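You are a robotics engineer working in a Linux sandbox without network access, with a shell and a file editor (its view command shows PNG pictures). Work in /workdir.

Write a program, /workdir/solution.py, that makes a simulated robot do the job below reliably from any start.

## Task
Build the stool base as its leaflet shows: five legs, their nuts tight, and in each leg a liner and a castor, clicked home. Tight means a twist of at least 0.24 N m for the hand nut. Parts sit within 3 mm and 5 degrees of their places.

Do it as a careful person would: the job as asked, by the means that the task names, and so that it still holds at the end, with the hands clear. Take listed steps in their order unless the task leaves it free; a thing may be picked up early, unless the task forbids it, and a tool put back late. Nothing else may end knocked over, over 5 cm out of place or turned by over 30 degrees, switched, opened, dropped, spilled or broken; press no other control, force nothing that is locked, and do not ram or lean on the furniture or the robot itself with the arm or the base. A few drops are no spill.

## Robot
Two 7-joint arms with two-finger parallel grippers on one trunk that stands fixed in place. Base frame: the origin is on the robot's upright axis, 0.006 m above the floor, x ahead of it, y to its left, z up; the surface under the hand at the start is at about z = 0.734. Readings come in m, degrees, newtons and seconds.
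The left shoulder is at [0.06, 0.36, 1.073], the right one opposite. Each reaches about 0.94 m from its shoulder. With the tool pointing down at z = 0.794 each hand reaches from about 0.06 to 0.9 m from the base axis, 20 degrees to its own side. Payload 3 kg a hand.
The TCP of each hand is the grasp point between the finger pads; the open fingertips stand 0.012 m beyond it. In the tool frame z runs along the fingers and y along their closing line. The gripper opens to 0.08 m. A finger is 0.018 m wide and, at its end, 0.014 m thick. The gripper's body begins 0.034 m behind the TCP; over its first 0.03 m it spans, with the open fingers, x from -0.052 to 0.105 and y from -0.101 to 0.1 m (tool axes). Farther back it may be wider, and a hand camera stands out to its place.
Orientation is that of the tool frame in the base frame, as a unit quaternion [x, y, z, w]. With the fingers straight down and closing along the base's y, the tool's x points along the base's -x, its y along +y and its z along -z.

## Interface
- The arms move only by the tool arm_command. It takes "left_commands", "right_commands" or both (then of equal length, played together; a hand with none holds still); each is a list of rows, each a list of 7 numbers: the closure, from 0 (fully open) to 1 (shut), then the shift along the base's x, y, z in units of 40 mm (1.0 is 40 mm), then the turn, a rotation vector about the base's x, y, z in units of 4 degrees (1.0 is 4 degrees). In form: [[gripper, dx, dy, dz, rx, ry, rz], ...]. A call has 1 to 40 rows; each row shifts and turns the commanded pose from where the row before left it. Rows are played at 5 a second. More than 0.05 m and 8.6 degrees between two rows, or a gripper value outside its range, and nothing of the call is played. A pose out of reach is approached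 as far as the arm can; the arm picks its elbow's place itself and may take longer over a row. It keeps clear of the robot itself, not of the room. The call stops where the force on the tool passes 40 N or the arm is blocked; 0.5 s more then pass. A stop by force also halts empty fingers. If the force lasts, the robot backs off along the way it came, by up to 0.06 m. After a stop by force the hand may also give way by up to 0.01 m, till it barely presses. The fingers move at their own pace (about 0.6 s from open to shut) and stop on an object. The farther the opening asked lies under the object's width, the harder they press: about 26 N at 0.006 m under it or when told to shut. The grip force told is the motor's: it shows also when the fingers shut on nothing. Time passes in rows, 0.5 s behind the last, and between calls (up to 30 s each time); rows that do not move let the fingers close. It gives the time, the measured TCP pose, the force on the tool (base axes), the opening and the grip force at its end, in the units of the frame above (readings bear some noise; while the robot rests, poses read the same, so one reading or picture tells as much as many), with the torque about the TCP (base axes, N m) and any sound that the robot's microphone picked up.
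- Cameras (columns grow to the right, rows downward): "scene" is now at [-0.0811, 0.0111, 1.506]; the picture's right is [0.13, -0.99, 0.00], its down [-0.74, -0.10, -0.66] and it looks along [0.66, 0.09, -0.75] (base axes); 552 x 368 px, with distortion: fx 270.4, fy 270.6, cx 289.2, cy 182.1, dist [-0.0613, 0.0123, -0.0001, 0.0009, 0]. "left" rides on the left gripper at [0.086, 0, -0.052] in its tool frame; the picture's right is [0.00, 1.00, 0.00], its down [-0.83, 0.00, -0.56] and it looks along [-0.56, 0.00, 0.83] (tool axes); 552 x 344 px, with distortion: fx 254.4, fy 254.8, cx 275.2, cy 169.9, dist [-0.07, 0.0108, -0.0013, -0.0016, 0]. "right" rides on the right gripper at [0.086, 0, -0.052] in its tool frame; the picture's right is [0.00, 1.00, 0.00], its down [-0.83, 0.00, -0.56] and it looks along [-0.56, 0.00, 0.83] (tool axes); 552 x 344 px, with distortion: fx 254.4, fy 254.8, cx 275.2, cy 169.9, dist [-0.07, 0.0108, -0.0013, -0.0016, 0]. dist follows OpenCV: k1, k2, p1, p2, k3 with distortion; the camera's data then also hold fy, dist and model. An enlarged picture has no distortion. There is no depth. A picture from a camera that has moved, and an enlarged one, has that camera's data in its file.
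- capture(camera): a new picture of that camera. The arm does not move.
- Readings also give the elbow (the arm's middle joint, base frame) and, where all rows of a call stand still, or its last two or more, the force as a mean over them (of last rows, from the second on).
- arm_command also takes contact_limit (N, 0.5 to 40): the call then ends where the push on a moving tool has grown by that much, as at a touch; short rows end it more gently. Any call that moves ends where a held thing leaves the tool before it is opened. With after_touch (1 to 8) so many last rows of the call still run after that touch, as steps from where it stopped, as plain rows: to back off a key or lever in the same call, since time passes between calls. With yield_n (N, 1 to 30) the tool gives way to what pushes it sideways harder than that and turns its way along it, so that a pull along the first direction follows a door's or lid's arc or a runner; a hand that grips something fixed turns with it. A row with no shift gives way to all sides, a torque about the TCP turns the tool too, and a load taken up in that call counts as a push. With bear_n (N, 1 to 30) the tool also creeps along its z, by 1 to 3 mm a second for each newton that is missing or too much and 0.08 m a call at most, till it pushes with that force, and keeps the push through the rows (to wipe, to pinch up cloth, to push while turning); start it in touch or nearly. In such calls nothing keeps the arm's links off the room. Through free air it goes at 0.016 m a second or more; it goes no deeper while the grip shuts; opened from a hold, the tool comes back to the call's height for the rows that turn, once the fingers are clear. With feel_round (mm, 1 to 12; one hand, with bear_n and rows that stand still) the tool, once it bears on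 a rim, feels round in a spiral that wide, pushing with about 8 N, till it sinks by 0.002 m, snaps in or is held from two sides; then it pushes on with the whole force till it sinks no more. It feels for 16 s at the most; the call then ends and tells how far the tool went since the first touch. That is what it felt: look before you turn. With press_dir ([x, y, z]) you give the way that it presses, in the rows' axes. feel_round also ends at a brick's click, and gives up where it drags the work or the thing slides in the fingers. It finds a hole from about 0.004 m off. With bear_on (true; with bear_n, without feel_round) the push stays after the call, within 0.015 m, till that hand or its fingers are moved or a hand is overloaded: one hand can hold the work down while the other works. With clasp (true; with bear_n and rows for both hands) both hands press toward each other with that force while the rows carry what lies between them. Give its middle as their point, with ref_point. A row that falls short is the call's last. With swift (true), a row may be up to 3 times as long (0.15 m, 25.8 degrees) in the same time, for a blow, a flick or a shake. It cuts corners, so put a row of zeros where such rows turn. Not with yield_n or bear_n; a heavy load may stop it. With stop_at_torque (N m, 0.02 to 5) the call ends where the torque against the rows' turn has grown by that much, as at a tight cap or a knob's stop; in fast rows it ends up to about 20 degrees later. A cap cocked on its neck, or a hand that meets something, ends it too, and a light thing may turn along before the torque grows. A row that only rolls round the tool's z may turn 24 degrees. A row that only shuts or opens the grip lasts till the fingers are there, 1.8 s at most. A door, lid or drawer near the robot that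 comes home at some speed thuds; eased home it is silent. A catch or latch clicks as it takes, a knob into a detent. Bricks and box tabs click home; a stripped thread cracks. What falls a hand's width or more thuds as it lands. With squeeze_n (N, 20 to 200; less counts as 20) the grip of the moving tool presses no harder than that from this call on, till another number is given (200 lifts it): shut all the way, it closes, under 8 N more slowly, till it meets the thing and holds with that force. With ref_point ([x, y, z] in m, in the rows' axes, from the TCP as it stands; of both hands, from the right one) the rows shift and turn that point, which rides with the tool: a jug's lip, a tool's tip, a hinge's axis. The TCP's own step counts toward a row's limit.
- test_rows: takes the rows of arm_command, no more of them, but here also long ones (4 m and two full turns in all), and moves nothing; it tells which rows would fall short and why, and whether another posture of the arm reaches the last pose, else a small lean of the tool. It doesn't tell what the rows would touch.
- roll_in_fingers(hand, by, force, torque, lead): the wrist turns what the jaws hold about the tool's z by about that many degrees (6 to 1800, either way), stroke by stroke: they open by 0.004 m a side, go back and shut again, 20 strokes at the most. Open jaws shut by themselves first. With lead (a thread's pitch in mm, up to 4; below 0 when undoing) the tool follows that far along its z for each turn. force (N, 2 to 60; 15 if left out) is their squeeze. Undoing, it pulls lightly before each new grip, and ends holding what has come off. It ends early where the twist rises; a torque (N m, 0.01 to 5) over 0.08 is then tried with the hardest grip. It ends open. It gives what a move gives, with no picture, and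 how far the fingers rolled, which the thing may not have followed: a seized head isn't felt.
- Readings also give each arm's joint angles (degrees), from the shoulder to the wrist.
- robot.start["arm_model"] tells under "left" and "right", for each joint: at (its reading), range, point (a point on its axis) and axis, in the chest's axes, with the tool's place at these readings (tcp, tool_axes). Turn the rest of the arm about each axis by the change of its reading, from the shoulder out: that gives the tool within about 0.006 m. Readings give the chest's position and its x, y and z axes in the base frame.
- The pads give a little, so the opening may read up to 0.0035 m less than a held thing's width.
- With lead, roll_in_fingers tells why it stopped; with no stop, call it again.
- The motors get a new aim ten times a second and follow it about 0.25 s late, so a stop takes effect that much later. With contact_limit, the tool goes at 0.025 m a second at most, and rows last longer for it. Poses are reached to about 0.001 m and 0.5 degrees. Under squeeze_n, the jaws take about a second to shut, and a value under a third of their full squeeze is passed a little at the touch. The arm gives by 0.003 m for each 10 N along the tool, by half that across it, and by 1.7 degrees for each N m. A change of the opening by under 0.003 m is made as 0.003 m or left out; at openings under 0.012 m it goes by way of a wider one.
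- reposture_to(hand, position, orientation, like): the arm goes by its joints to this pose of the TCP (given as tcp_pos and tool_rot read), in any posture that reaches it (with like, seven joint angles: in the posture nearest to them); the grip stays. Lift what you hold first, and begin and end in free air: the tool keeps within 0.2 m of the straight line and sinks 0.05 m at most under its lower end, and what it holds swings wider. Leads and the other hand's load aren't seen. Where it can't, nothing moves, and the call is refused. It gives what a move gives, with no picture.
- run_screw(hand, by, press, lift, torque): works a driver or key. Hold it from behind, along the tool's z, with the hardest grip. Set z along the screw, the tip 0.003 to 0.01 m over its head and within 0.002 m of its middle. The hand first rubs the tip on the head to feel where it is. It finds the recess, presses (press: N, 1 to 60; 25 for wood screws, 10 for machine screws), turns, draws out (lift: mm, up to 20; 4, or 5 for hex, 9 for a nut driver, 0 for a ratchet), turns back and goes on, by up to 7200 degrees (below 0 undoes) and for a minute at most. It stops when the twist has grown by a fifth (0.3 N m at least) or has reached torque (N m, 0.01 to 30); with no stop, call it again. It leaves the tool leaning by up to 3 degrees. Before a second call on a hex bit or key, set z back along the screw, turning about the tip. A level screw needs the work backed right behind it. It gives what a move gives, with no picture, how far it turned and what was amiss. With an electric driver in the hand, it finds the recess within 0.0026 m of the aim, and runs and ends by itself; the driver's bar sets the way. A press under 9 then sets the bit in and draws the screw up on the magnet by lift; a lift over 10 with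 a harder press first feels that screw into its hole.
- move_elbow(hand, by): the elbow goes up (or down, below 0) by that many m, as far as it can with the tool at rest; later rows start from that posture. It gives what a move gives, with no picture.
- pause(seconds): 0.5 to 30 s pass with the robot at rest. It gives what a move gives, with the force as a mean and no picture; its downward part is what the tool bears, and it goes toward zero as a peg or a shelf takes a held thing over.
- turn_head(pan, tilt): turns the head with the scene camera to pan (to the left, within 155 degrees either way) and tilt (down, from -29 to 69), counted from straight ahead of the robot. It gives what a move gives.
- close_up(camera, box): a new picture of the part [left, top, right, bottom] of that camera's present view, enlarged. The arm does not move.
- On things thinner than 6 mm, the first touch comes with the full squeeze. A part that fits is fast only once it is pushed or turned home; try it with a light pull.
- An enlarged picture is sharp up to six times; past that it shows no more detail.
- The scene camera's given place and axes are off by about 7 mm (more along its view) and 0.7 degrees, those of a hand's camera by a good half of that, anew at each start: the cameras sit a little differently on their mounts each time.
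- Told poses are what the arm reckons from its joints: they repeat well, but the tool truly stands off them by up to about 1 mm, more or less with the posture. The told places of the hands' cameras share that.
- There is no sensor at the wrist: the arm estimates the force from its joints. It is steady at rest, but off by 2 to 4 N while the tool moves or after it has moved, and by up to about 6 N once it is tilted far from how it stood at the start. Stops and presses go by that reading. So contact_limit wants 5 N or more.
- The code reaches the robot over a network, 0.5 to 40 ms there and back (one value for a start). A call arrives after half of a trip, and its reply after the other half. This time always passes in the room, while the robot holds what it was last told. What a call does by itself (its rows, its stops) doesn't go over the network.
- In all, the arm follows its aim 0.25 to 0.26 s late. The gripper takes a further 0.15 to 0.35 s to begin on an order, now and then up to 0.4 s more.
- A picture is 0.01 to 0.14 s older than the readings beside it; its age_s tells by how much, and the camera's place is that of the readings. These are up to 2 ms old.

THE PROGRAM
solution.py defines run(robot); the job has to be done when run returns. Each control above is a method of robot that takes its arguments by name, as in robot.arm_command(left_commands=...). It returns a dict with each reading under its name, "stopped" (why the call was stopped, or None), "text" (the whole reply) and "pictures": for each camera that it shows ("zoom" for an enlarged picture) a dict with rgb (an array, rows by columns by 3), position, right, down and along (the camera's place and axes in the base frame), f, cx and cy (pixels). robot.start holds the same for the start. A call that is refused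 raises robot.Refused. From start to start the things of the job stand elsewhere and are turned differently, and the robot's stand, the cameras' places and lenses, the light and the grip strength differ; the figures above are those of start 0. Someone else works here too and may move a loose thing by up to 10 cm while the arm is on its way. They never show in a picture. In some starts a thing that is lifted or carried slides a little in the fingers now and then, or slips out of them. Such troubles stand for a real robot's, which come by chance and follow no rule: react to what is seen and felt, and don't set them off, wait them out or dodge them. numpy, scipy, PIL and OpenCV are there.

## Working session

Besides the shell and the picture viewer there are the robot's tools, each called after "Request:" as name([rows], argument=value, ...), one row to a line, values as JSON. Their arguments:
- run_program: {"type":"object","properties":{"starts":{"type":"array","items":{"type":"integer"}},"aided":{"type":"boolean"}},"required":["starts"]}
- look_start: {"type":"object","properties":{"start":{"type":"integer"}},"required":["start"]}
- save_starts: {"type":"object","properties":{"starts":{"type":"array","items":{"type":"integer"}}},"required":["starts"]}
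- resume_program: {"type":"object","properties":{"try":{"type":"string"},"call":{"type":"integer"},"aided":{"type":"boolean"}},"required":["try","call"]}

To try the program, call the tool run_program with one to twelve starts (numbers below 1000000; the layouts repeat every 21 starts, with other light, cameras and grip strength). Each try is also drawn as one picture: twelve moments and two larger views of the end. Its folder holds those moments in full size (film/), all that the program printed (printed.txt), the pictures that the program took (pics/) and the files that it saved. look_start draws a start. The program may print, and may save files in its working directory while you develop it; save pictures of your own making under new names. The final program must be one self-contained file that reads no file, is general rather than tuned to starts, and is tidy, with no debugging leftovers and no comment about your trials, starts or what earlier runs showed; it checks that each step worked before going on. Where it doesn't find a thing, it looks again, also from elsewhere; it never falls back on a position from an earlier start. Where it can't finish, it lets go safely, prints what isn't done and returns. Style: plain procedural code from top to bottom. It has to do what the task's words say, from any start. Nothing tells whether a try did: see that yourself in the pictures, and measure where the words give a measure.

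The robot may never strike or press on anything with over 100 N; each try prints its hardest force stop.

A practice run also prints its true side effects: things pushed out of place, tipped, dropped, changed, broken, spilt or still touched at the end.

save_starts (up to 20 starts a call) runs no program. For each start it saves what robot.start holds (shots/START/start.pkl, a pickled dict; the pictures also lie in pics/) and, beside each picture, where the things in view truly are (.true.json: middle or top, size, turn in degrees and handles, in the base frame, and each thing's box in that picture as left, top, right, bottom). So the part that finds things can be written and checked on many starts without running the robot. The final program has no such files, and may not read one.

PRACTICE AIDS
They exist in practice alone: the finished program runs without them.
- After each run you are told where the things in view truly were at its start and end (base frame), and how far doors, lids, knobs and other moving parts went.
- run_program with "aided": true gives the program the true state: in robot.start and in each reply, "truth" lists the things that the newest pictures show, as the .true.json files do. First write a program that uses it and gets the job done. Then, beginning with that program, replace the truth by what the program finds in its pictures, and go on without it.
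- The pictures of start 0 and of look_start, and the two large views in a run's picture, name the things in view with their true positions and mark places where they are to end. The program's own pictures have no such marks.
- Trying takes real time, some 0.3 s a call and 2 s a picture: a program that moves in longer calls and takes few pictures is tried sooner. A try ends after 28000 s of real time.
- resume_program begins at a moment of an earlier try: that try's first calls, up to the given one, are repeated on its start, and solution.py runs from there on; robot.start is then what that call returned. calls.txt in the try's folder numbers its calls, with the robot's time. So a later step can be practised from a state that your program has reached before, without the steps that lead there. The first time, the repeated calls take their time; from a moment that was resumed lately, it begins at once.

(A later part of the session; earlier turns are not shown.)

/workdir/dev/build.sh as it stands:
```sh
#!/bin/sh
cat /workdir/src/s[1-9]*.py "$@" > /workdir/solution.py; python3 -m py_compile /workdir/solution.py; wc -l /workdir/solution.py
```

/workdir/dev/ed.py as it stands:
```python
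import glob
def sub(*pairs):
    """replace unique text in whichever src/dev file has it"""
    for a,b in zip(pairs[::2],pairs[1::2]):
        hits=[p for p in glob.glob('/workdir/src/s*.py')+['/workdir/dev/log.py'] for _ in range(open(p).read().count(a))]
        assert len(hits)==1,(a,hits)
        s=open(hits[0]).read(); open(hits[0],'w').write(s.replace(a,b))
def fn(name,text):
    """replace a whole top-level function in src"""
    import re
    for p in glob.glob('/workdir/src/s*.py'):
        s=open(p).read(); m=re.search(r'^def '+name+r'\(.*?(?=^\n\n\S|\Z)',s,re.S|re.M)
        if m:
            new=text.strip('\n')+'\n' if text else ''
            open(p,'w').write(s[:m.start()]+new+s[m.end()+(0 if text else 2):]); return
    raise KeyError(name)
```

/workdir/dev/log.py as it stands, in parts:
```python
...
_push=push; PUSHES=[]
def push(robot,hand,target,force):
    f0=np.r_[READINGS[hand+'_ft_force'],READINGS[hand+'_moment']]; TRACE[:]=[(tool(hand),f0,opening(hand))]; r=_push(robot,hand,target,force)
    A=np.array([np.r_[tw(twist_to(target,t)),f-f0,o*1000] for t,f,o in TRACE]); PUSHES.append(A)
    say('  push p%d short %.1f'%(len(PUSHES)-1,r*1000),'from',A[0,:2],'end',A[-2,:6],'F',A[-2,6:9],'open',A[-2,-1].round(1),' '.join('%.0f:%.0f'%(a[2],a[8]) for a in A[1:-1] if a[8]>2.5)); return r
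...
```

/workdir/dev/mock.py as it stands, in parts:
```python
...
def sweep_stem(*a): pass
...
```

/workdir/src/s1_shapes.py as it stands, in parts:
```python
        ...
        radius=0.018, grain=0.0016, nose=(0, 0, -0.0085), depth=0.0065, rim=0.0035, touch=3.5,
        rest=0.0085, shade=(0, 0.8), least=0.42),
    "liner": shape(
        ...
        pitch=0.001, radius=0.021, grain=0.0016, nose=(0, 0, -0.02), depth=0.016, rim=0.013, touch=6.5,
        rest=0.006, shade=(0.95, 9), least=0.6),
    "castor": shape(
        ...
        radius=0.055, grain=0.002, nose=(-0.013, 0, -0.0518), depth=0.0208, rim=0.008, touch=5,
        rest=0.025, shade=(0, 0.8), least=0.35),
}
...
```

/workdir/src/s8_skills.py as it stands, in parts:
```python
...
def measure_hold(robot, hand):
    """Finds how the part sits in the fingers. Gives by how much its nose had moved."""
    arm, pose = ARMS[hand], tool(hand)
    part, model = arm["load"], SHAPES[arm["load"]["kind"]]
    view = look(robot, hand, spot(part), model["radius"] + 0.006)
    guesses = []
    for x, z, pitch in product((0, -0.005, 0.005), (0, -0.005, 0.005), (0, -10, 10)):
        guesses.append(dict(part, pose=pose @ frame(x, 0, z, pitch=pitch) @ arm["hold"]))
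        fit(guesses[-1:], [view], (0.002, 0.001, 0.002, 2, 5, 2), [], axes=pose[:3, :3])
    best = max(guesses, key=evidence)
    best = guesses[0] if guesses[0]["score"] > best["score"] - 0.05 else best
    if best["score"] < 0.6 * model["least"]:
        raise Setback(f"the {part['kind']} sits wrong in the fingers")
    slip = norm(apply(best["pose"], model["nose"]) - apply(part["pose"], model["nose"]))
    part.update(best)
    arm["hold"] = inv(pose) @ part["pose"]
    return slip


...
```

View /tmp/a.png

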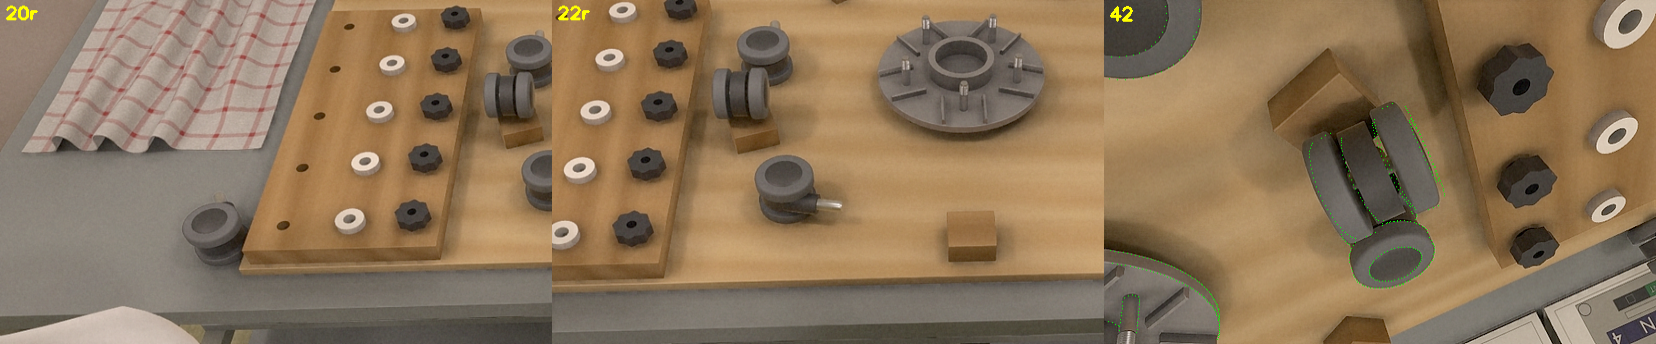

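```bash
cd /workdir/dev; cat > e.py <<'EOF'
from ed import *
sub('rest=0.025, shade=(0, 0.8)','rest=0.025, shade=(0, 1.1)','rest=0.0085, shade=(0, 0.8)','rest=0.0085, shade=(0, 0.85)','shade=(0.95, 9)','shade=(0.85, 9)',
'''    best = max(guesses, key=evidence)
    best = guesses[0] if''','''    if part["kind"] == "castor":
        guesses.append(dict(guesses[0]))
        sweep_stem(guesses[-1], [view], [], view["screens"])
    best = max(guesses, key=evidence)
    best = guesses[0] if''',
'def push(robot,hand,target,force):','def push(robot,hand,target,*a):','r=_push(robot,hand,target,force)','r=_push(robot,hand,target,*a)')
EOF
python3 e.py; sh build.sh log.py; (python3 c1.py 020_start{73,66,68} & python3 mock.py ../runs/017_start42 | tail -5; wait)
```

```text
1593 /workdir/solution.py
020_start73 leg 5 6 3 4 2 castor 5 X[-28 207  27] 4 5 11 X[ -2 451   4] X[-145 -441   41] X[-254  364  -12] X[-190 -441   41] MISS [array([229., 416.,  17.])] liner 6 5 5 5 3 nut 4 5 4 3 3 25s
020_start66 leg 2 4 2 1 3 castor 6 4 5 3 6 liner 7 11 6 5 5 nut 4 5 X[-80 239  85] 3 2 2 24s
020_start68 leg 5 3 4 1 1 castor 11 6 5 6 6 liner 4 3 4 3 1 nut 2 3 3 3 3 23s
leg 2: the leg could not be set in place
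leg 1: the leg could not be set in place
leg 1: the leg could not be set in place
The stool base is built.
```

Request:
run_program(starts=[65,70,75,76,77,78,79,80,81,82,83,64], aided=true)

```text
start 65: the program ran to its end; ended at 127 s after 87 calls; force stops 0; side effects: none; picture: runs/021_start65/film.png
truly, at the start (base frame, m): stool leg middle [0.33, -0.249, 0.76], turned -89.0 degrees; socket liner middle [0.341, 0.387, 0.768], turned -90.0 degrees; stool leg middle [0.41, -0.312, 0.76], turned -90.0 degrees; socket liner middle [0.417, 0.387, 0.768], turned -90.0 degrees; stool leg middle [0.48, -0.312, 0.76], turned -90.0 degrees; socket liner middle [0.493, 0.387, 0.768], turned -90.0 degrees; stool leg middle [0.645, -0.301, 0.76], turned 162.0 degrees; socket liner middle [0.569, 0.386, 0.768], turned -90.0 degrees; stool leg middle [0.703, -0.194, 0.76], turned 169.0 degrees; socket liner middle [0.645, 0.386, 0.768], turned -90.0 degrees; hand nut middle [0.341, 0.328, 0.781], turned -90.0 degrees; new castor middle [0.356, 0.45, 0.79], turned -90.0 degrees; hand nut middle [0.417, 0.328, 0.781], turned -90.0 degrees; new castor middle [0.345, 0.189, 0.771], turned 50.0 degrees; hand nut middle [0.493, 0.328, 0.781], turned -90.0 degrees; new castor middle [0.463, 0.18, 0.771], turned 132.0 degrees
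truly, at the end (base frame, m): stool leg middle [0.48, -0.312, 0.76], turned -90.0 degrees; stool leg middle [0.645, -0.301, 0.76], turned 162.0 degrees; stool leg middle [0.703, -0.194, 0.76], turned 169.0 degrees; lever middle [0.484, -0.643, 0.773], turned -90.0 degrees; table bin middle [0.605, -0.541, 0.779], turned 90.0 degrees; tissue middle [0.605, -0.741, 0.783], its own corners [[0.667, -0.666, 0.771], [0.666, -0.816, 0.771], [0.558, -0.809, 0.826], [0.56, -0.671, 0.827]], 75% lying open
leg 3: the right arm has no way there (it found no way there; nothing moved)
1591, in run
    try: _run(robot)
         ~~~~^^^^^^^
  File "solution.py", line 1503, in run
    fill_seat(robot, kind, seat)
    ~~~~~~~~~^^^^^^^^^^^^^^^^^^^
  File "solution.py", line 1587, in fill_seat
    _fill_seat(robot,kind,seat); say('DONE' if is_done(kind,seat) else 'UNDONE',kind,seat,'wall %.0f'%(time.time()-T0))
    ~~~~~~~~~~^^^^^^^^^^^^^^^^^
  File "solution.py", line 1478, in fill_seat
    survey(robot)
    ~~~~~~^^^^^^^
  File "solution.py", line 961, in survey
    part["sure"] &= seen["score"] > 0.25 and norm(spot(seen) - spot(part)) < 0.005
    ~~~~^^^^^^^^
KeyError: 'sure'

start 70: the program ran to its end; ended at 127 s after 90 calls; force stops 0; side effects: none; picture: runs/021_start70/film.png
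truly, at the start (base frame, m): stool leg middle [0.402, -0.292, 0.755], turned -85.0 degrees; socket liner middle [0.339, 0.403, 0.763], turned -85.0 degrees; stool leg middle [0.472, -0.286, 0.755], turned -85.0 degrees; socket liner middle [0.415, 0.41, 0.763], turned -85.0 degrees; stool leg middle [0.552, -0.236, 0.755], turned 98.0 degrees; socket liner middle [0.491, 0.417, 0.763], turned -85.0 degrees; stool leg middle [0.611, -0.273, 0.755], turned -85.0 degrees; socket liner middle [0.566, 0.424, 0.763], turned -85.0 degrees; stool leg middle [0.763, -0.138, 0.755], turned -163.0 degrees; socket liner middle [0.642, 0.431, 0.763], turned -85.0 degrees; hand nut middle [0.345, 0.345, 0.775], turned -85.0 degrees; new castor middle [0.286, 0.517, 0.753], turned -131.0 degrees; hand nut middle [0.42, 0.351, 0.775], turned -85.0 degrees; new castor middle [0.424, 0.474, 0.784], turned -85.0 degrees; hand nut middle [0.496, 0.358, 0.775], turned -85.0 degrees; new castor middle [0.456, 0.216, 0.765], turned -90.0 degrees
truly, at the end (base frame, m): stool leg middle [0.552, -0.236, 0.755], turned 98.0 degrees; stool leg middle [0.611, -0.273, 0.755], turned -85.0 degrees; stool leg middle [0.763, -0.138, 0.755], turned -163.0 degrees; lever middle [0.577, -0.609, 0.768], turned -85.0 degrees
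leg 3: the right arm has no way there (it found no way there; nothing moved)
1591, in run
    try: _run(robot)
         ~~~~^^^^^^^
  File "solution.py", line 1503, in run
    fill_seat(robot, kind, seat)
    ~~~~~~~~~^^^^^^^^^^^^^^^^^^^
  File "solution.py", line 1587, in fill_seat
    _fill_seat(robot,kind,seat); say('DONE' if is_done(kind,seat) else 'UNDONE',kind,seat,'wall %.0f'%(time.time()-T0))
    ~~~~~~~~~~^^^^^^^^^^^^^^^^^
  File "solution.py", line 1478, in fill_seat
    survey(robot)
    ~~~~~~^^^^^^^
  File "solution.py", line 961, in survey
    part["sure"] &= seen["score"] > 0.25 and norm(spot(seen) - spot(part)) < 0.005
    ~~~~^^^^^^^^
KeyError: 'sure'

start 75: the program ran to its end; ended at 1940 s after 1578 calls; force stops 0; side effects: none; picture: runs/021_start75/film.png
truly, at the start (base frame, m): stool leg middle [0.493, -0.223, 0.763], turned -84.0 degrees; socket liner middle [0.421, 0.472, 0.771], turned -84.0 degrees; stool leg middle [0.563, -0.216, 0.763], turned -84.0 degrees; socket liner middle [0.497, 0.479, 0.771], turned -84.0 degrees; stool leg middle [0.632, -0.209, 0.763], turned -84.0 degrees; socket liner middle [0.572, 0.487, 0.771], turned -84.0 degrees; stool leg middle [0.704, -0.193, 0.763], turned 106.0 degrees; socket liner middle [0.648, 0.495, 0.771], turned -84.0 degrees; stool leg middle [0.848, -0.124, 0.763], turned -118.0 degrees; socket liner middle [0.723, 0.503, 0.771], turned -84.0 degrees; hand nut middle [0.427, 0.413, 0.783], turned -84.0 degrees; new castor middle [0.438, 0.636, 0.761], turned 176.0 degrees; hand nut middle [0.503, 0.421, 0.783], turned -84.0 degrees; new castor middle [0.542, 0.575, 0.786], turned -164.0 degrees; hand nut middle [0.578, 0.429, 0.783], turned -84.0 degrees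; new castor middle [0.587, 0.283, 0.773], turned 144.0 degrees
truly, at the end (base frame, m): socket liner middle [0.446, 0.135, 0.795], turned 160.0 degrees; stool leg middle [0.526, 0.144, 0.787], turned -174.0 degrees; new castor middle [0.437, 0.145, 0.825], turned 46.0 degrees
leg 5: the fingers did not get the leg
leg 5: the leg has slipped out of the fingers
The stool base is built.

start 76: the program ran to its end; ended at 2244 s after 1888 calls; force stops 0; side effects: none; picture: runs/021_start76/film.png
truly, at the start (base frame, m): stool leg middle [0.494, -0.2, 0.773], turned -85.0 degrees; socket liner middle [0.534, 0.469, 0.781], turned -93.0 degrees; stool leg middle [0.566, -0.232, 0.773], turned -93.0 degrees; socket liner middle [0.609, 0.465, 0.781], turned -93.0 degrees; stool leg middle [0.636, -0.236, 0.773], turned -93.0 degrees; socket liner middle [0.685, 0.461, 0.781], turned -93.0 degrees; stool leg middle [0.706, -0.239, 0.773], turned -93.0 degrees; socket liner middle [0.761, 0.457, 0.781], turned -93.0 degrees; stool leg middle [0.807, -0.187, 0.773], turned 78.0 degrees; socket liner middle [0.837, 0.453, 0.781], turned -93.0 degrees; hand nut middle [0.53, 0.41, 0.794], turned -93.0 degrees; new castor middle [0.481, 0.271, 0.784], turned -174.0 degrees; hand nut middle [0.606, 0.406, 0.794], turned -93.0 degrees; new castor middle [0.584, 0.608, 0.772], turned -41.0 degrees; hand nut middle [0.682, 0.402, 0.794], turned -93.0 degrees; new castor middle [0.596, 0.294, 0.784], turned 108.0 degrees
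truly, at the end (base frame, m): stool leg middle [0.585, 0.129, 0.797], turned 177.0 degrees; socket liner middle [0.505, 0.134, 0.805], turned -45.0 degrees; new castor middle [0.498, 0.144, 0.835], turned 30.0 degrees
leg 2: the leg could not be set in place
leg 1: the leg has slipped out of the fingers
The stool base is built.

start 77: the program ran to its end; ended at 2055 s after 1602 calls; force stops 0; side effects: none; picture: runs/021_start77/film.png
truly, at the start (base frame, m): stool leg middle [0.443, -0.324, 0.767], turned -94.0 degrees; socket liner middle [0.491, 0.373, 0.775], turned -94.0 degrees; stool leg middle [0.492, -0.183, 0.767], turned -11.0 degrees; socket liner middle [0.567, 0.368, 0.775], turned -94.0 degrees; stool leg middle [0.559, -0.363, 0.767], turned -106.0 degrees; socket liner middle [0.643, 0.363, 0.775], turned -94.0 degrees; stool leg middle [0.82, -0.35, 0.767], turned -78.0 degrees; socket liner middle [0.718, 0.358, 0.775], turned -94.0 degrees; stool leg middle [0.695, -0.255, 0.767], turned -119.0 degrees; socket liner middle [0.794, 0.352, 0.775], turned -94.0 degrees; hand nut middle [0.487, 0.314, 0.788], turned -94.0 degrees; new castor middle [0.51, 0.435, 0.796], turned -94.0 degrees; hand nut middle [0.563, 0.309, 0.788], turned -94.0 degrees; new castor middle [0.461, 0.215, 0.778], turned -162.0 degrees; hand nut middle [0.639, 0.304, 0.788], turned -94.0 degrees; new castor middle [0.579, 0.498, 0.766], turned -48.0 degrees
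truly, at the end (base frame, m): stool leg middle [0.538, 0.032, 0.791], turned 177.0 degrees; socket liner middle [0.458, 0.036, 0.799], turned -105.0 degrees; new castor middle [0.451, 0.047, 0.829], turned 30.0 degrees; lever middle [0.565, -0.664, 0.78], turned -94.0 degrees
The stool base is built.

start 78: the program ran to its end; ended at 1692 s after 1302 calls; force stops 2, the hardest at 44 N; side effects: none; picture: runs/021_start78/film.png
truly, at the start (base frame, m): stool leg middle [0.546, -0.332, 0.755], turned -84.0 degrees; socket liner middle [0.478, 0.364, 0.763], turned -84.0 degrees; stool leg middle [0.616, -0.325, 0.755], turned -84.0 degrees; socket liner middle [0.553, 0.371, 0.763], turned -84.0 degrees; stool leg middle [0.686, -0.318, 0.755], turned -84.0 degrees; socket liner middle [0.629, 0.378, 0.763], turned -84.0 degrees; stool leg middle [0.755, -0.311, 0.755], turned -84.0 degrees; socket liner middle [0.705, 0.386, 0.763], turned -84.0 degrees; stool leg middle [0.898, -0.201, 0.755], turned -12.0 degrees; socket liner middle [0.78, 0.393, 0.763], turned -84.0 degrees; hand nut middle [0.483, 0.305, 0.775], turned -84.0 degrees; new castor middle [0.547, 0.072, 0.767], turned 161.0 degrees; hand nut middle [0.559, 0.312, 0.775], turned -84.0 degrees; new castor middle [0.499, 0.141, 0.765], turned 125.0 degrees; hand nut middle [0.635, 0.32, 0.775], turned -84.0 degrees; new castor middle [0.482, 0.497, 0.757], turned 84.0 degrees
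truly, at the end (base frame, m): stool leg middle [0.831, -0.019, 0.779], turned -30.0 degrees; stool leg middle [0.814, 0.139, 0.779], turned 42.0 degrees; socket liner middle [0.629, 0.245, 0.787], turned -112.0 degrees; stool leg middle [0.661, 0.171, 0.779], turned 113.0 degrees; stool leg middle [0.687, -0.084, 0.779], turned -101.0 degrees; socket liner middle [0.671, -0.162, 0.787], turned 40.0 degrees; socket liner middle [0.78, 0.393, 0.763], turned -84.0 degrees; new castor middle [0.868, 0.204, 0.816], turned 30.0 degrees; hand nut middle [0.755, 0.085, 0.797], turned -134.0 degrees; hand nut middle [0.762, 0.021, 0.797], turned -87.0 degrees; new castor middle [0.682, -0.156, 0.816], turned -61.0 degrees; hand nut middle [0.692, 0.099, 0.797], turned 100.0 degrees; new castor middle [0.625, 0.258, 0.816], turned 15.0 degrees; hand nut middle [0.703, -0.005, 0.797], turned 5.0 degrees; new castor middle [0.879, 0.32, 0.765], turned 27.0 degrees
leg 1: no way was found to bring a leg there
leg 1: no way was found to bring a leg there
leg 1: no way was found to bring a leg there
leg 1: no way was found to bring a leg there
leg 1: no way was found to bring a leg there
leg 1: no way was found to bring a leg there
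Not done: leg 1, nut 1, liner 1, castor 1

start 79: the program ran to its end; ended at 2863 s after 1995 calls; force stops 0; side effects: sb castor0 on the floor; picture: runs/021_start79/film.png
truly, at the start (base frame, m): stool leg middle [0.431, -0.309, 0.761], turned -92.0 degrees; socket liner middle [0.45, 0.389, 0.769], turned -92.0 degrees; stool leg middle [0.501, -0.311, 0.761], turned -92.0 degrees; socket liner middle [0.526, 0.387, 0.769], turned -92.0 degrees; stool leg middle [0.571, -0.313, 0.761], turned -92.0 degrees; socket liner middle [0.602, 0.385, 0.769], turned -92.0 degrees; stool leg middle [0.653, -0.213, 0.761], turned 83.0 degrees; socket liner middle [0.678, 0.383, 0.769], turned -92.0 degrees; stool leg middle [0.744, -0.202, 0.761], turned 78.0 degrees; socket liner middle [0.754, 0.381, 0.769], turned -92.0 degrees; hand nut middle [0.448, 0.33, 0.782], turned -92.0 degrees; new castor middle [0.579, 0.186, 0.772], turned 118.0 degrees; hand nut middle [0.524, 0.328, 0.782], turned -92.0 degrees; new castor middle [0.434, 0.61, 0.775], turned -92.0 degrees; hand nut middle [0.6, 0.326, 0.782], turned -92.0 degrees; new castor middle [0.618, 0.448, 0.79], turned -92.0 degrees
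truly, at the end (base frame, m): stool leg middle [0.756, 0.122, 0.785], turned 34.0 degrees; socket liner middle [0.817, -0.084, 0.793], turned -142.0 degrees; stool leg middle [0.599, -0.079, 0.785], turned -110.0 degrees; socket liner middle [0.585, 0.253, 0.793], turned -146.0 degrees; stool leg middle [0.51, 0.051, 0.785], turned 179.0 degrees; stool leg middle [0.753, -0.035, 0.785], turned -37.0 degrees; socket liner middle [0.823, 0.168, 0.793], turned 93.0 degrees; stool leg middle [0.607, 0.176, 0.785], turned 106.0 degrees; socket liner middle [0.572, -0.155, 0.793], turned -125.0 degrees; hand nut middle [0.59, 0.048, 0.804], turned 48.0 degrees; hand nut middle [0.629, 0.099, 0.804], turned 94.0 degrees; new castor middle [0.563, -0.164, 0.823], turned 136.0 degrees; hand nut middle [0.689, 0.013, 0.804], turned -52.0 degrees; new castor middle [0.806, -0.077, 0.823], turned 60.0 degrees; hand nut middle [0.69, 0.078, 0.804], turned -108.0 degrees; new castor middle [0.588, 0.266, 0.823], turned -15.0 degrees
leg 4: the leg has slipped out of the fingers
leg 4: the leg has slipped out of the fingers
castor 4: the castor has slipped out of the fingers
castor 1: no way was found to bring a castor there
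castor 1: the left arm has no way there (it found no way there; nothing moved)
castor 1: no way was found to bring a castor there
castor 1: no way was found to bring a castor there
castor 1: no way was found to bring a castor there
castor 1: no way was found to bring a castor there
Not done: castor 1

start 80: the program ran to its end; ended at 1961 s after 1578 calls; force stops 0; side effects: none; picture: runs/021_start80/film.png
truly, at the start (base frame, m): stool leg middle [0.463, -0.122, 0.762], turned 77.0 degrees; socket liner middle [0.552, 0.424, 0.773], turned -94.0 degrees; stool leg middle [0.57, -0.199, 0.765], turned -100.0 degrees; socket liner middle [0.627, 0.418, 0.773], turned -94.0 degrees; stool leg middle [0.637, -0.283, 0.765], turned -94.0 degrees; socket liner middle [0.703, 0.412, 0.773], turned -94.0 degrees; stool leg middle [0.706, -0.289, 0.765], turned -94.0 degrees; socket liner middle [0.779, 0.406, 0.773], turned -94.0 degrees; stool leg middle [0.863, -0.301, 0.765], turned 168.0 degrees; socket liner middle [0.855, 0.4, 0.773], turned -94.0 degrees; hand nut middle [0.547, 0.365, 0.785], turned -94.0 degrees; new castor middle [0.576, 0.294, 0.775], turned 165.0 degrees; hand nut middle [0.623, 0.359, 0.785], turned -94.0 degrees; new castor middle [0.675, 0.497, 0.79], turned -163.0 degrees; hand nut middle [0.699, 0.353, 0.785], turned -94.0 degrees; new castor middle [0.536, 0.169, 0.775], turned 173.0 degrees
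truly, at the end (base frame, m): stool leg middle [0.831, -0.017, 0.789], turned -41.0 degrees; socket liner middle [0.891, -0.069, 0.797], turned 174.0 degrees; stool leg middle [0.678, -0.052, 0.789], turned -112.0 degrees; socket liner middle [0.648, -0.127, 0.797], turned 128.0 degrees; new castor middle [0.901, -0.078, 0.827], turned -136.0 degrees; hand nut middle [0.708, 0.021, 0.807], turned -83.0 degrees; lever middle [0.616, -0.614, 0.778], turned -94.0 degrees
castor 2: no way was found to bring a castor there
castor 2: no way was found to bring a castor there
castor 2: no way was found to bring a castor there
castor 2: no way was found to bring a castor there
castor 2: no way was found to bring a castor there
castor 2: no way was found to bring a castor there
Not done: castor 2

start 81: the program ran to its end; ended at 581 s after 581 calls; force stops 0; side effects: none; picture: runs/021_start81/film.png
truly, at the start (base frame, m): stool leg middle [0.359, -0.279, 0.766], turned -85.0 degrees; socket liner middle [0.302, 0.417, 0.774], turned -85.0 degrees; stool leg middle [0.428, -0.274, 0.766], turned -85.0 degrees; socket liner middle [0.378, 0.423, 0.774], turned -85.0 degrees; stool leg middle [0.498, -0.268, 0.766], turned -85.0 degrees; socket liner middle [0.453, 0.429, 0.774], turned -85.0 degrees; stool leg middle [0.567, -0.143, 0.766], turned 80.0 degrees; socket liner middle [0.529, 0.435, 0.774], turned -85.0 degrees; stool leg middle [0.75, -0.13, 0.766], turned -75.0 degrees; socket liner middle [0.605, 0.442, 0.774], turned -85.0 degrees; hand nut middle [0.307, 0.358, 0.786], turned -85.0 degrees; new castor middle [0.438, 0.597, 0.759], turned 67.0 degrees; hand nut middle [0.382, 0.364, 0.786], turned -85.0 degrees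; new castor middle [0.335, 0.304, 0.776], turned 134.0 degrees; hand nut middle [0.458, 0.37, 0.786], turned -85.0 degrees; new castor middle [0.463, 0.493, 0.795], turned -85.0 degrees
truly, at the end (base frame, m): stool leg middle [0.36, -0.279, 0.766], turned -86.0 degrees; stool leg middle [0.428, -0.274, 0.766], turned -85.0 degrees; stool leg middle [0.498, -0.268, 0.766], turned -85.0 degrees; glass cloth middle [0.59, 0.698, 0.75], its own corners [[0.409, 0.804, 0.744], [0.431, 0.554, 0.744], [0.774, 0.586, 0.747], [0.75, 0.837, 0.747]], 69% lying open; tissue middle [0.658, -0.685, 0.789], its own corners [[0.713, -0.605, 0.776], [0.726, -0.755, 0.776], [0.617, -0.756, 0.831], [0.608, -0.619, 0.832]], 75% lying open
leg 4: the leg has slipped out of the fingers
leg 4: the left arm has no way there (it found no way there; nothing moved)
leg 4: the left arm has no way there (it found no way there; nothing moved)
leg 4: the left arm has no way there (it found no way there; nothing moved)
leg 4: the left arm has no way there (it found no way there; nothing moved)
leg 4: the left arm has no way there (it found no way there; nothing moved)
leg 5: the left arm has no way there (it found no way there; nothing moved)
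leg 5: the left arm has no way there (it found no way there; nothing moved)
leg 5: the left arm has no way there (it found no way there; nothing moved)
leg 5: the left arm has no way there (it found no way there; nothing moved)
leg 5: the left arm has no way there (it found no way there; nothing moved)
leg 5: the left arm has no way there (it found no way there; nothing moved)
leg 2: the left arm has no way there (it found no way there; nothing moved)
leg 2: the left arm has no way there (it found no way there; nothing moved)
leg 2: the left arm has no way there (it found no way there; nothing moved)
leg 2: the left arm has no way there (it found no way there; nothing moved)
leg 2: the left arm has no way there (it found no way there; nothing moved)
leg 2: the left arm has no way there (it found no way there; nothing moved)
leg 1: the left arm has no way there (it found no way there; nothing moved)
leg 1: the left arm has no way there (it found no way there; nothing moved)
leg 1: the left arm has no way there (it found no way there; nothing moved)
leg 1: the left arm has no way there (it found no way there; nothing moved)
leg 1: the left arm has no way there (it found no way there; nothing moved)
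leg 1: the left arm has no way there (it found no way there; nothing moved)
nut 3: the left arm has no way there (it found no way there; nothing moved)
nut 3: the left arm has no way there (it found no way there; nothing moved)
nut 3: the left arm has no way there (it found no way there; nothing moved)
nut 3: the left arm has no way there (it found no way there; nothing moved)
nut 3: the left arm has no way there (it found no way there; nothing moved)
nut 3: the left arm has no way there (it found no way there; nothing moved)
Not done: leg 1, leg 2, leg 4, leg 5, nut 1, nut 2, nut 3, nut 4, nut 5, liner 1, liner 2, liner 3, liner 4, liner 5, castor 1, castor 2, castor 3, castor 4, castor 5

start 82: the program ran to its end; ended at 1891 s after 1496 calls; force stops 0; side effects: none; picture: runs/021_start82/film.png
truly, at the start (base frame, m): stool leg middle [0.437, -0.214, 0.768], turned -92.0 degrees; socket liner middle [0.46, 0.484, 0.776], turned -92.0 degrees; stool leg middle [0.507, -0.216, 0.768], turned -92.0 degrees; socket liner middle [0.536, 0.482, 0.776], turned -92.0 degrees; stool leg middle [0.577, -0.218, 0.768], turned -92.0 degrees; socket liner middle [0.612, 0.48, 0.776], turned -92.0 degrees; stool leg middle [0.647, -0.22, 0.768], turned -92.0 degrees; socket liner middle [0.688, 0.477, 0.776], turned -92.0 degrees; stool leg middle [0.809, -0.175, 0.768], turned 3.0 degrees; socket liner middle [0.764, 0.475, 0.776], turned -92.0 degrees; hand nut middle [0.458, 0.426, 0.789], turned -92.0 degrees; new castor middle [0.456, 0.63, 0.767], turned -57.0 degrees; hand nut middle [0.534, 0.423, 0.789], turned -92.0 degrees; new castor middle [0.495, 0.221, 0.779], turned -177.0 degrees; hand nut middle [0.61, 0.421, 0.789], turned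 -92.0 degrees; new castor middle [0.461, 0.359, 0.779], turned -41.0 degrees
truly, at the end (base frame, m): socket liner middle [0.439, 0.147, 0.8], turned -127.0 degrees; stool leg middle [0.52, 0.145, 0.792], turned 179.0 degrees; new castor middle [0.433, 0.158, 0.83], turned 29.0 degrees
leg 4: the leg is not where it was
The stool base is built.

start 83: the program ran to its end; ended at 1255 s after 1094 calls; force stops 0; side effects: none; picture: runs/021_start83/film.png
truly, at the start (base frame, m): stool leg middle [0.381, -0.262, 0.771], turned 107.0 degrees; socket liner middle [0.326, 0.414, 0.779], turned -84.0 degrees; stool leg middle [0.478, -0.197, 0.771], turned -83.0 degrees; socket liner middle [0.402, 0.422, 0.779], turned -84.0 degrees; stool leg middle [0.538, -0.267, 0.771], turned -84.0 degrees; socket liner middle [0.477, 0.429, 0.779], turned -84.0 degrees; stool leg middle [0.608, -0.259, 0.771], turned -84.0 degrees; socket liner middle [0.553, 0.437, 0.779], turned -84.0 degrees; stool leg middle [0.76, -0.135, 0.771], turned 163.0 degrees; socket liner middle [0.628, 0.445, 0.779], turned -84.0 degrees; hand nut middle [0.332, 0.355, 0.791], turned -84.0 degrees; new castor middle [0.377, 0.223, 0.781], turned 91.0 degrees; hand nut middle [0.408, 0.363, 0.791], turned -84.0 degrees; new castor middle [0.429, 0.254, 0.781], turned -76.0 degrees; hand nut middle [0.483, 0.371, 0.791], turned -84.0 degrees; new castor middle [0.485, 0.494, 0.8], turned -84.0 degrees
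truly, at the end (base frame, m): stool leg middle [0.665, 0.19, 0.795], turned 42.0 degrees; socket liner middle [0.725, 0.243, 0.803], turned -46.0 degrees; new castor middle [0.738, 0.243, 0.832], turned -94.0 degrees; new castor middle [0.669, 0.286, 0.781], turned 103.0 degrees; lever middle [0.577, -0.595, 0.784], turned -84.0 degrees; glass cloth middle [0.608, 0.702, 0.756], its own corners [[0.424, 0.803, 0.749], [0.448, 0.556, 0.75], [0.794, 0.594, 0.752], [0.765, 0.844, 0.752]], 69% lying open
leg 2: the leg has slipped out of the fingers
nut 5: the right arm has no way there (it found no way there; nothing moved)
nut 5: the right arm has no way there (it found no way there; nothing moved)
nut 5: the right arm has no way there (it found no way there; nothing moved)
nut 5: the right arm has no way there (it found no way there; nothing moved)
nut 5: the right arm has no way there (it found no way there; nothing moved)
nut 5: the right arm has no way there (it found no way there; nothing moved)
nut 2: the right arm has no way there (it found no way there; nothing moved)
nut 2: the right arm has no way there (it found no way there; nothing moved)
nut 2: the right arm has no way there (it found no way there; nothing moved)
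nut 2: the right arm has no way there (it found no way there; nothing moved)
nut 2: the right arm has no way there (it found no way there; nothing moved)
nut 2: the right arm has no way there (it found no way there; nothing moved)
nut 1: the right arm has no way there (it found no way there; nothing moved)
nut 1: the right arm has no way there (it found no way there; nothing moved)
nut 1: the right arm has no way there (it found no way there; nothing moved)
nut 1: the right arm has no way there (it found no way there; nothing moved)
nut 1: the right arm has no way there (it found no way there; nothing moved)
nut 1: the right arm has no way there (it found no way there; nothing moved)
Not done: nut 1, nut 2, nut 5, liner 1, liner 2, liner 5, castor 1, castor 2, castor 5

start 64: the program ran to its end; ended at 2026 s after 1606 calls; force stops 0; side effects: none; picture: runs/021_start64/film.png
truly, at the start (base frame, m): stool leg middle [0.479, -0.354, 0.759], turned -93.0 degrees; socket liner middle [0.517, 0.343, 0.767], turned -93.0 degrees; stool leg middle [0.553, -0.255, 0.759], turned -101.0 degrees; socket liner middle [0.593, 0.339, 0.767], turned -93.0 degrees; stool leg middle [0.619, -0.362, 0.759], turned -93.0 degrees; socket liner middle [0.669, 0.335, 0.767], turned -93.0 degrees; stool leg middle [0.711, -0.364, 0.759], turned -109.0 degrees; socket liner middle [0.745, 0.331, 0.767], turned -93.0 degrees; stool leg middle [0.881, -0.281, 0.759], turned 157.0 degrees; socket liner middle [0.82, 0.327, 0.767], turned -93.0 degrees; hand nut middle [0.514, 0.285, 0.779], turned -93.0 degrees; new castor middle [0.541, 0.192, 0.769], turned -138.0 degrees; hand nut middle [0.59, 0.28, 0.779], turned -93.0 degrees; new castor middle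 [0.609, 0.47, 0.762], turned 86.0 degrees; hand nut middle [0.666, 0.276, 0.779], turned -93.0 degrees; new castor middle [0.686, 0.397, 0.788], turned -93.0 degrees
truly, at the end (base frame, m): stool leg middle [0.654, -0.13, 0.783], turned -111.0 degrees; stool leg middle [0.815, 0.069, 0.783], turned 33.0 degrees; socket liner middle [0.648, 0.204, 0.791], turned -129.0 degrees; stool leg middle [0.807, -0.089, 0.783], turned -39.0 degrees; stool leg middle [0.669, 0.126, 0.783], turned 105.0 degrees; socket liner middle [0.625, -0.205, 0.791], turned 123.0 degrees; stool leg middle [0.569, 0.004, 0.783], turned 176.0 degrees; hand nut middle [0.689, 0.049, 0.801], turned -151.0 degrees; hand nut middle [0.746, -0.039, 0.801], turned -132.0 degrees; new castor middle [0.64, 0.213, 0.82], turned 44.0 degrees; hand nut middle [0.749, 0.026, 0.801], turned 152.0 degrees; hand nut middle [0.683, -0.055, 0.801], turned 163.0 degrees; new castor middle [0.636, -0.199, 0.82], turned -60.0 degrees; hand nut middle [0.648, -0.001, 0.801], turned 66.0 degrees; lever middle [0.607, -0.692, 0.772], turned -93.0 degrees
castor 3: the castor has slipped out of the fingers
The stool base is built.
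```

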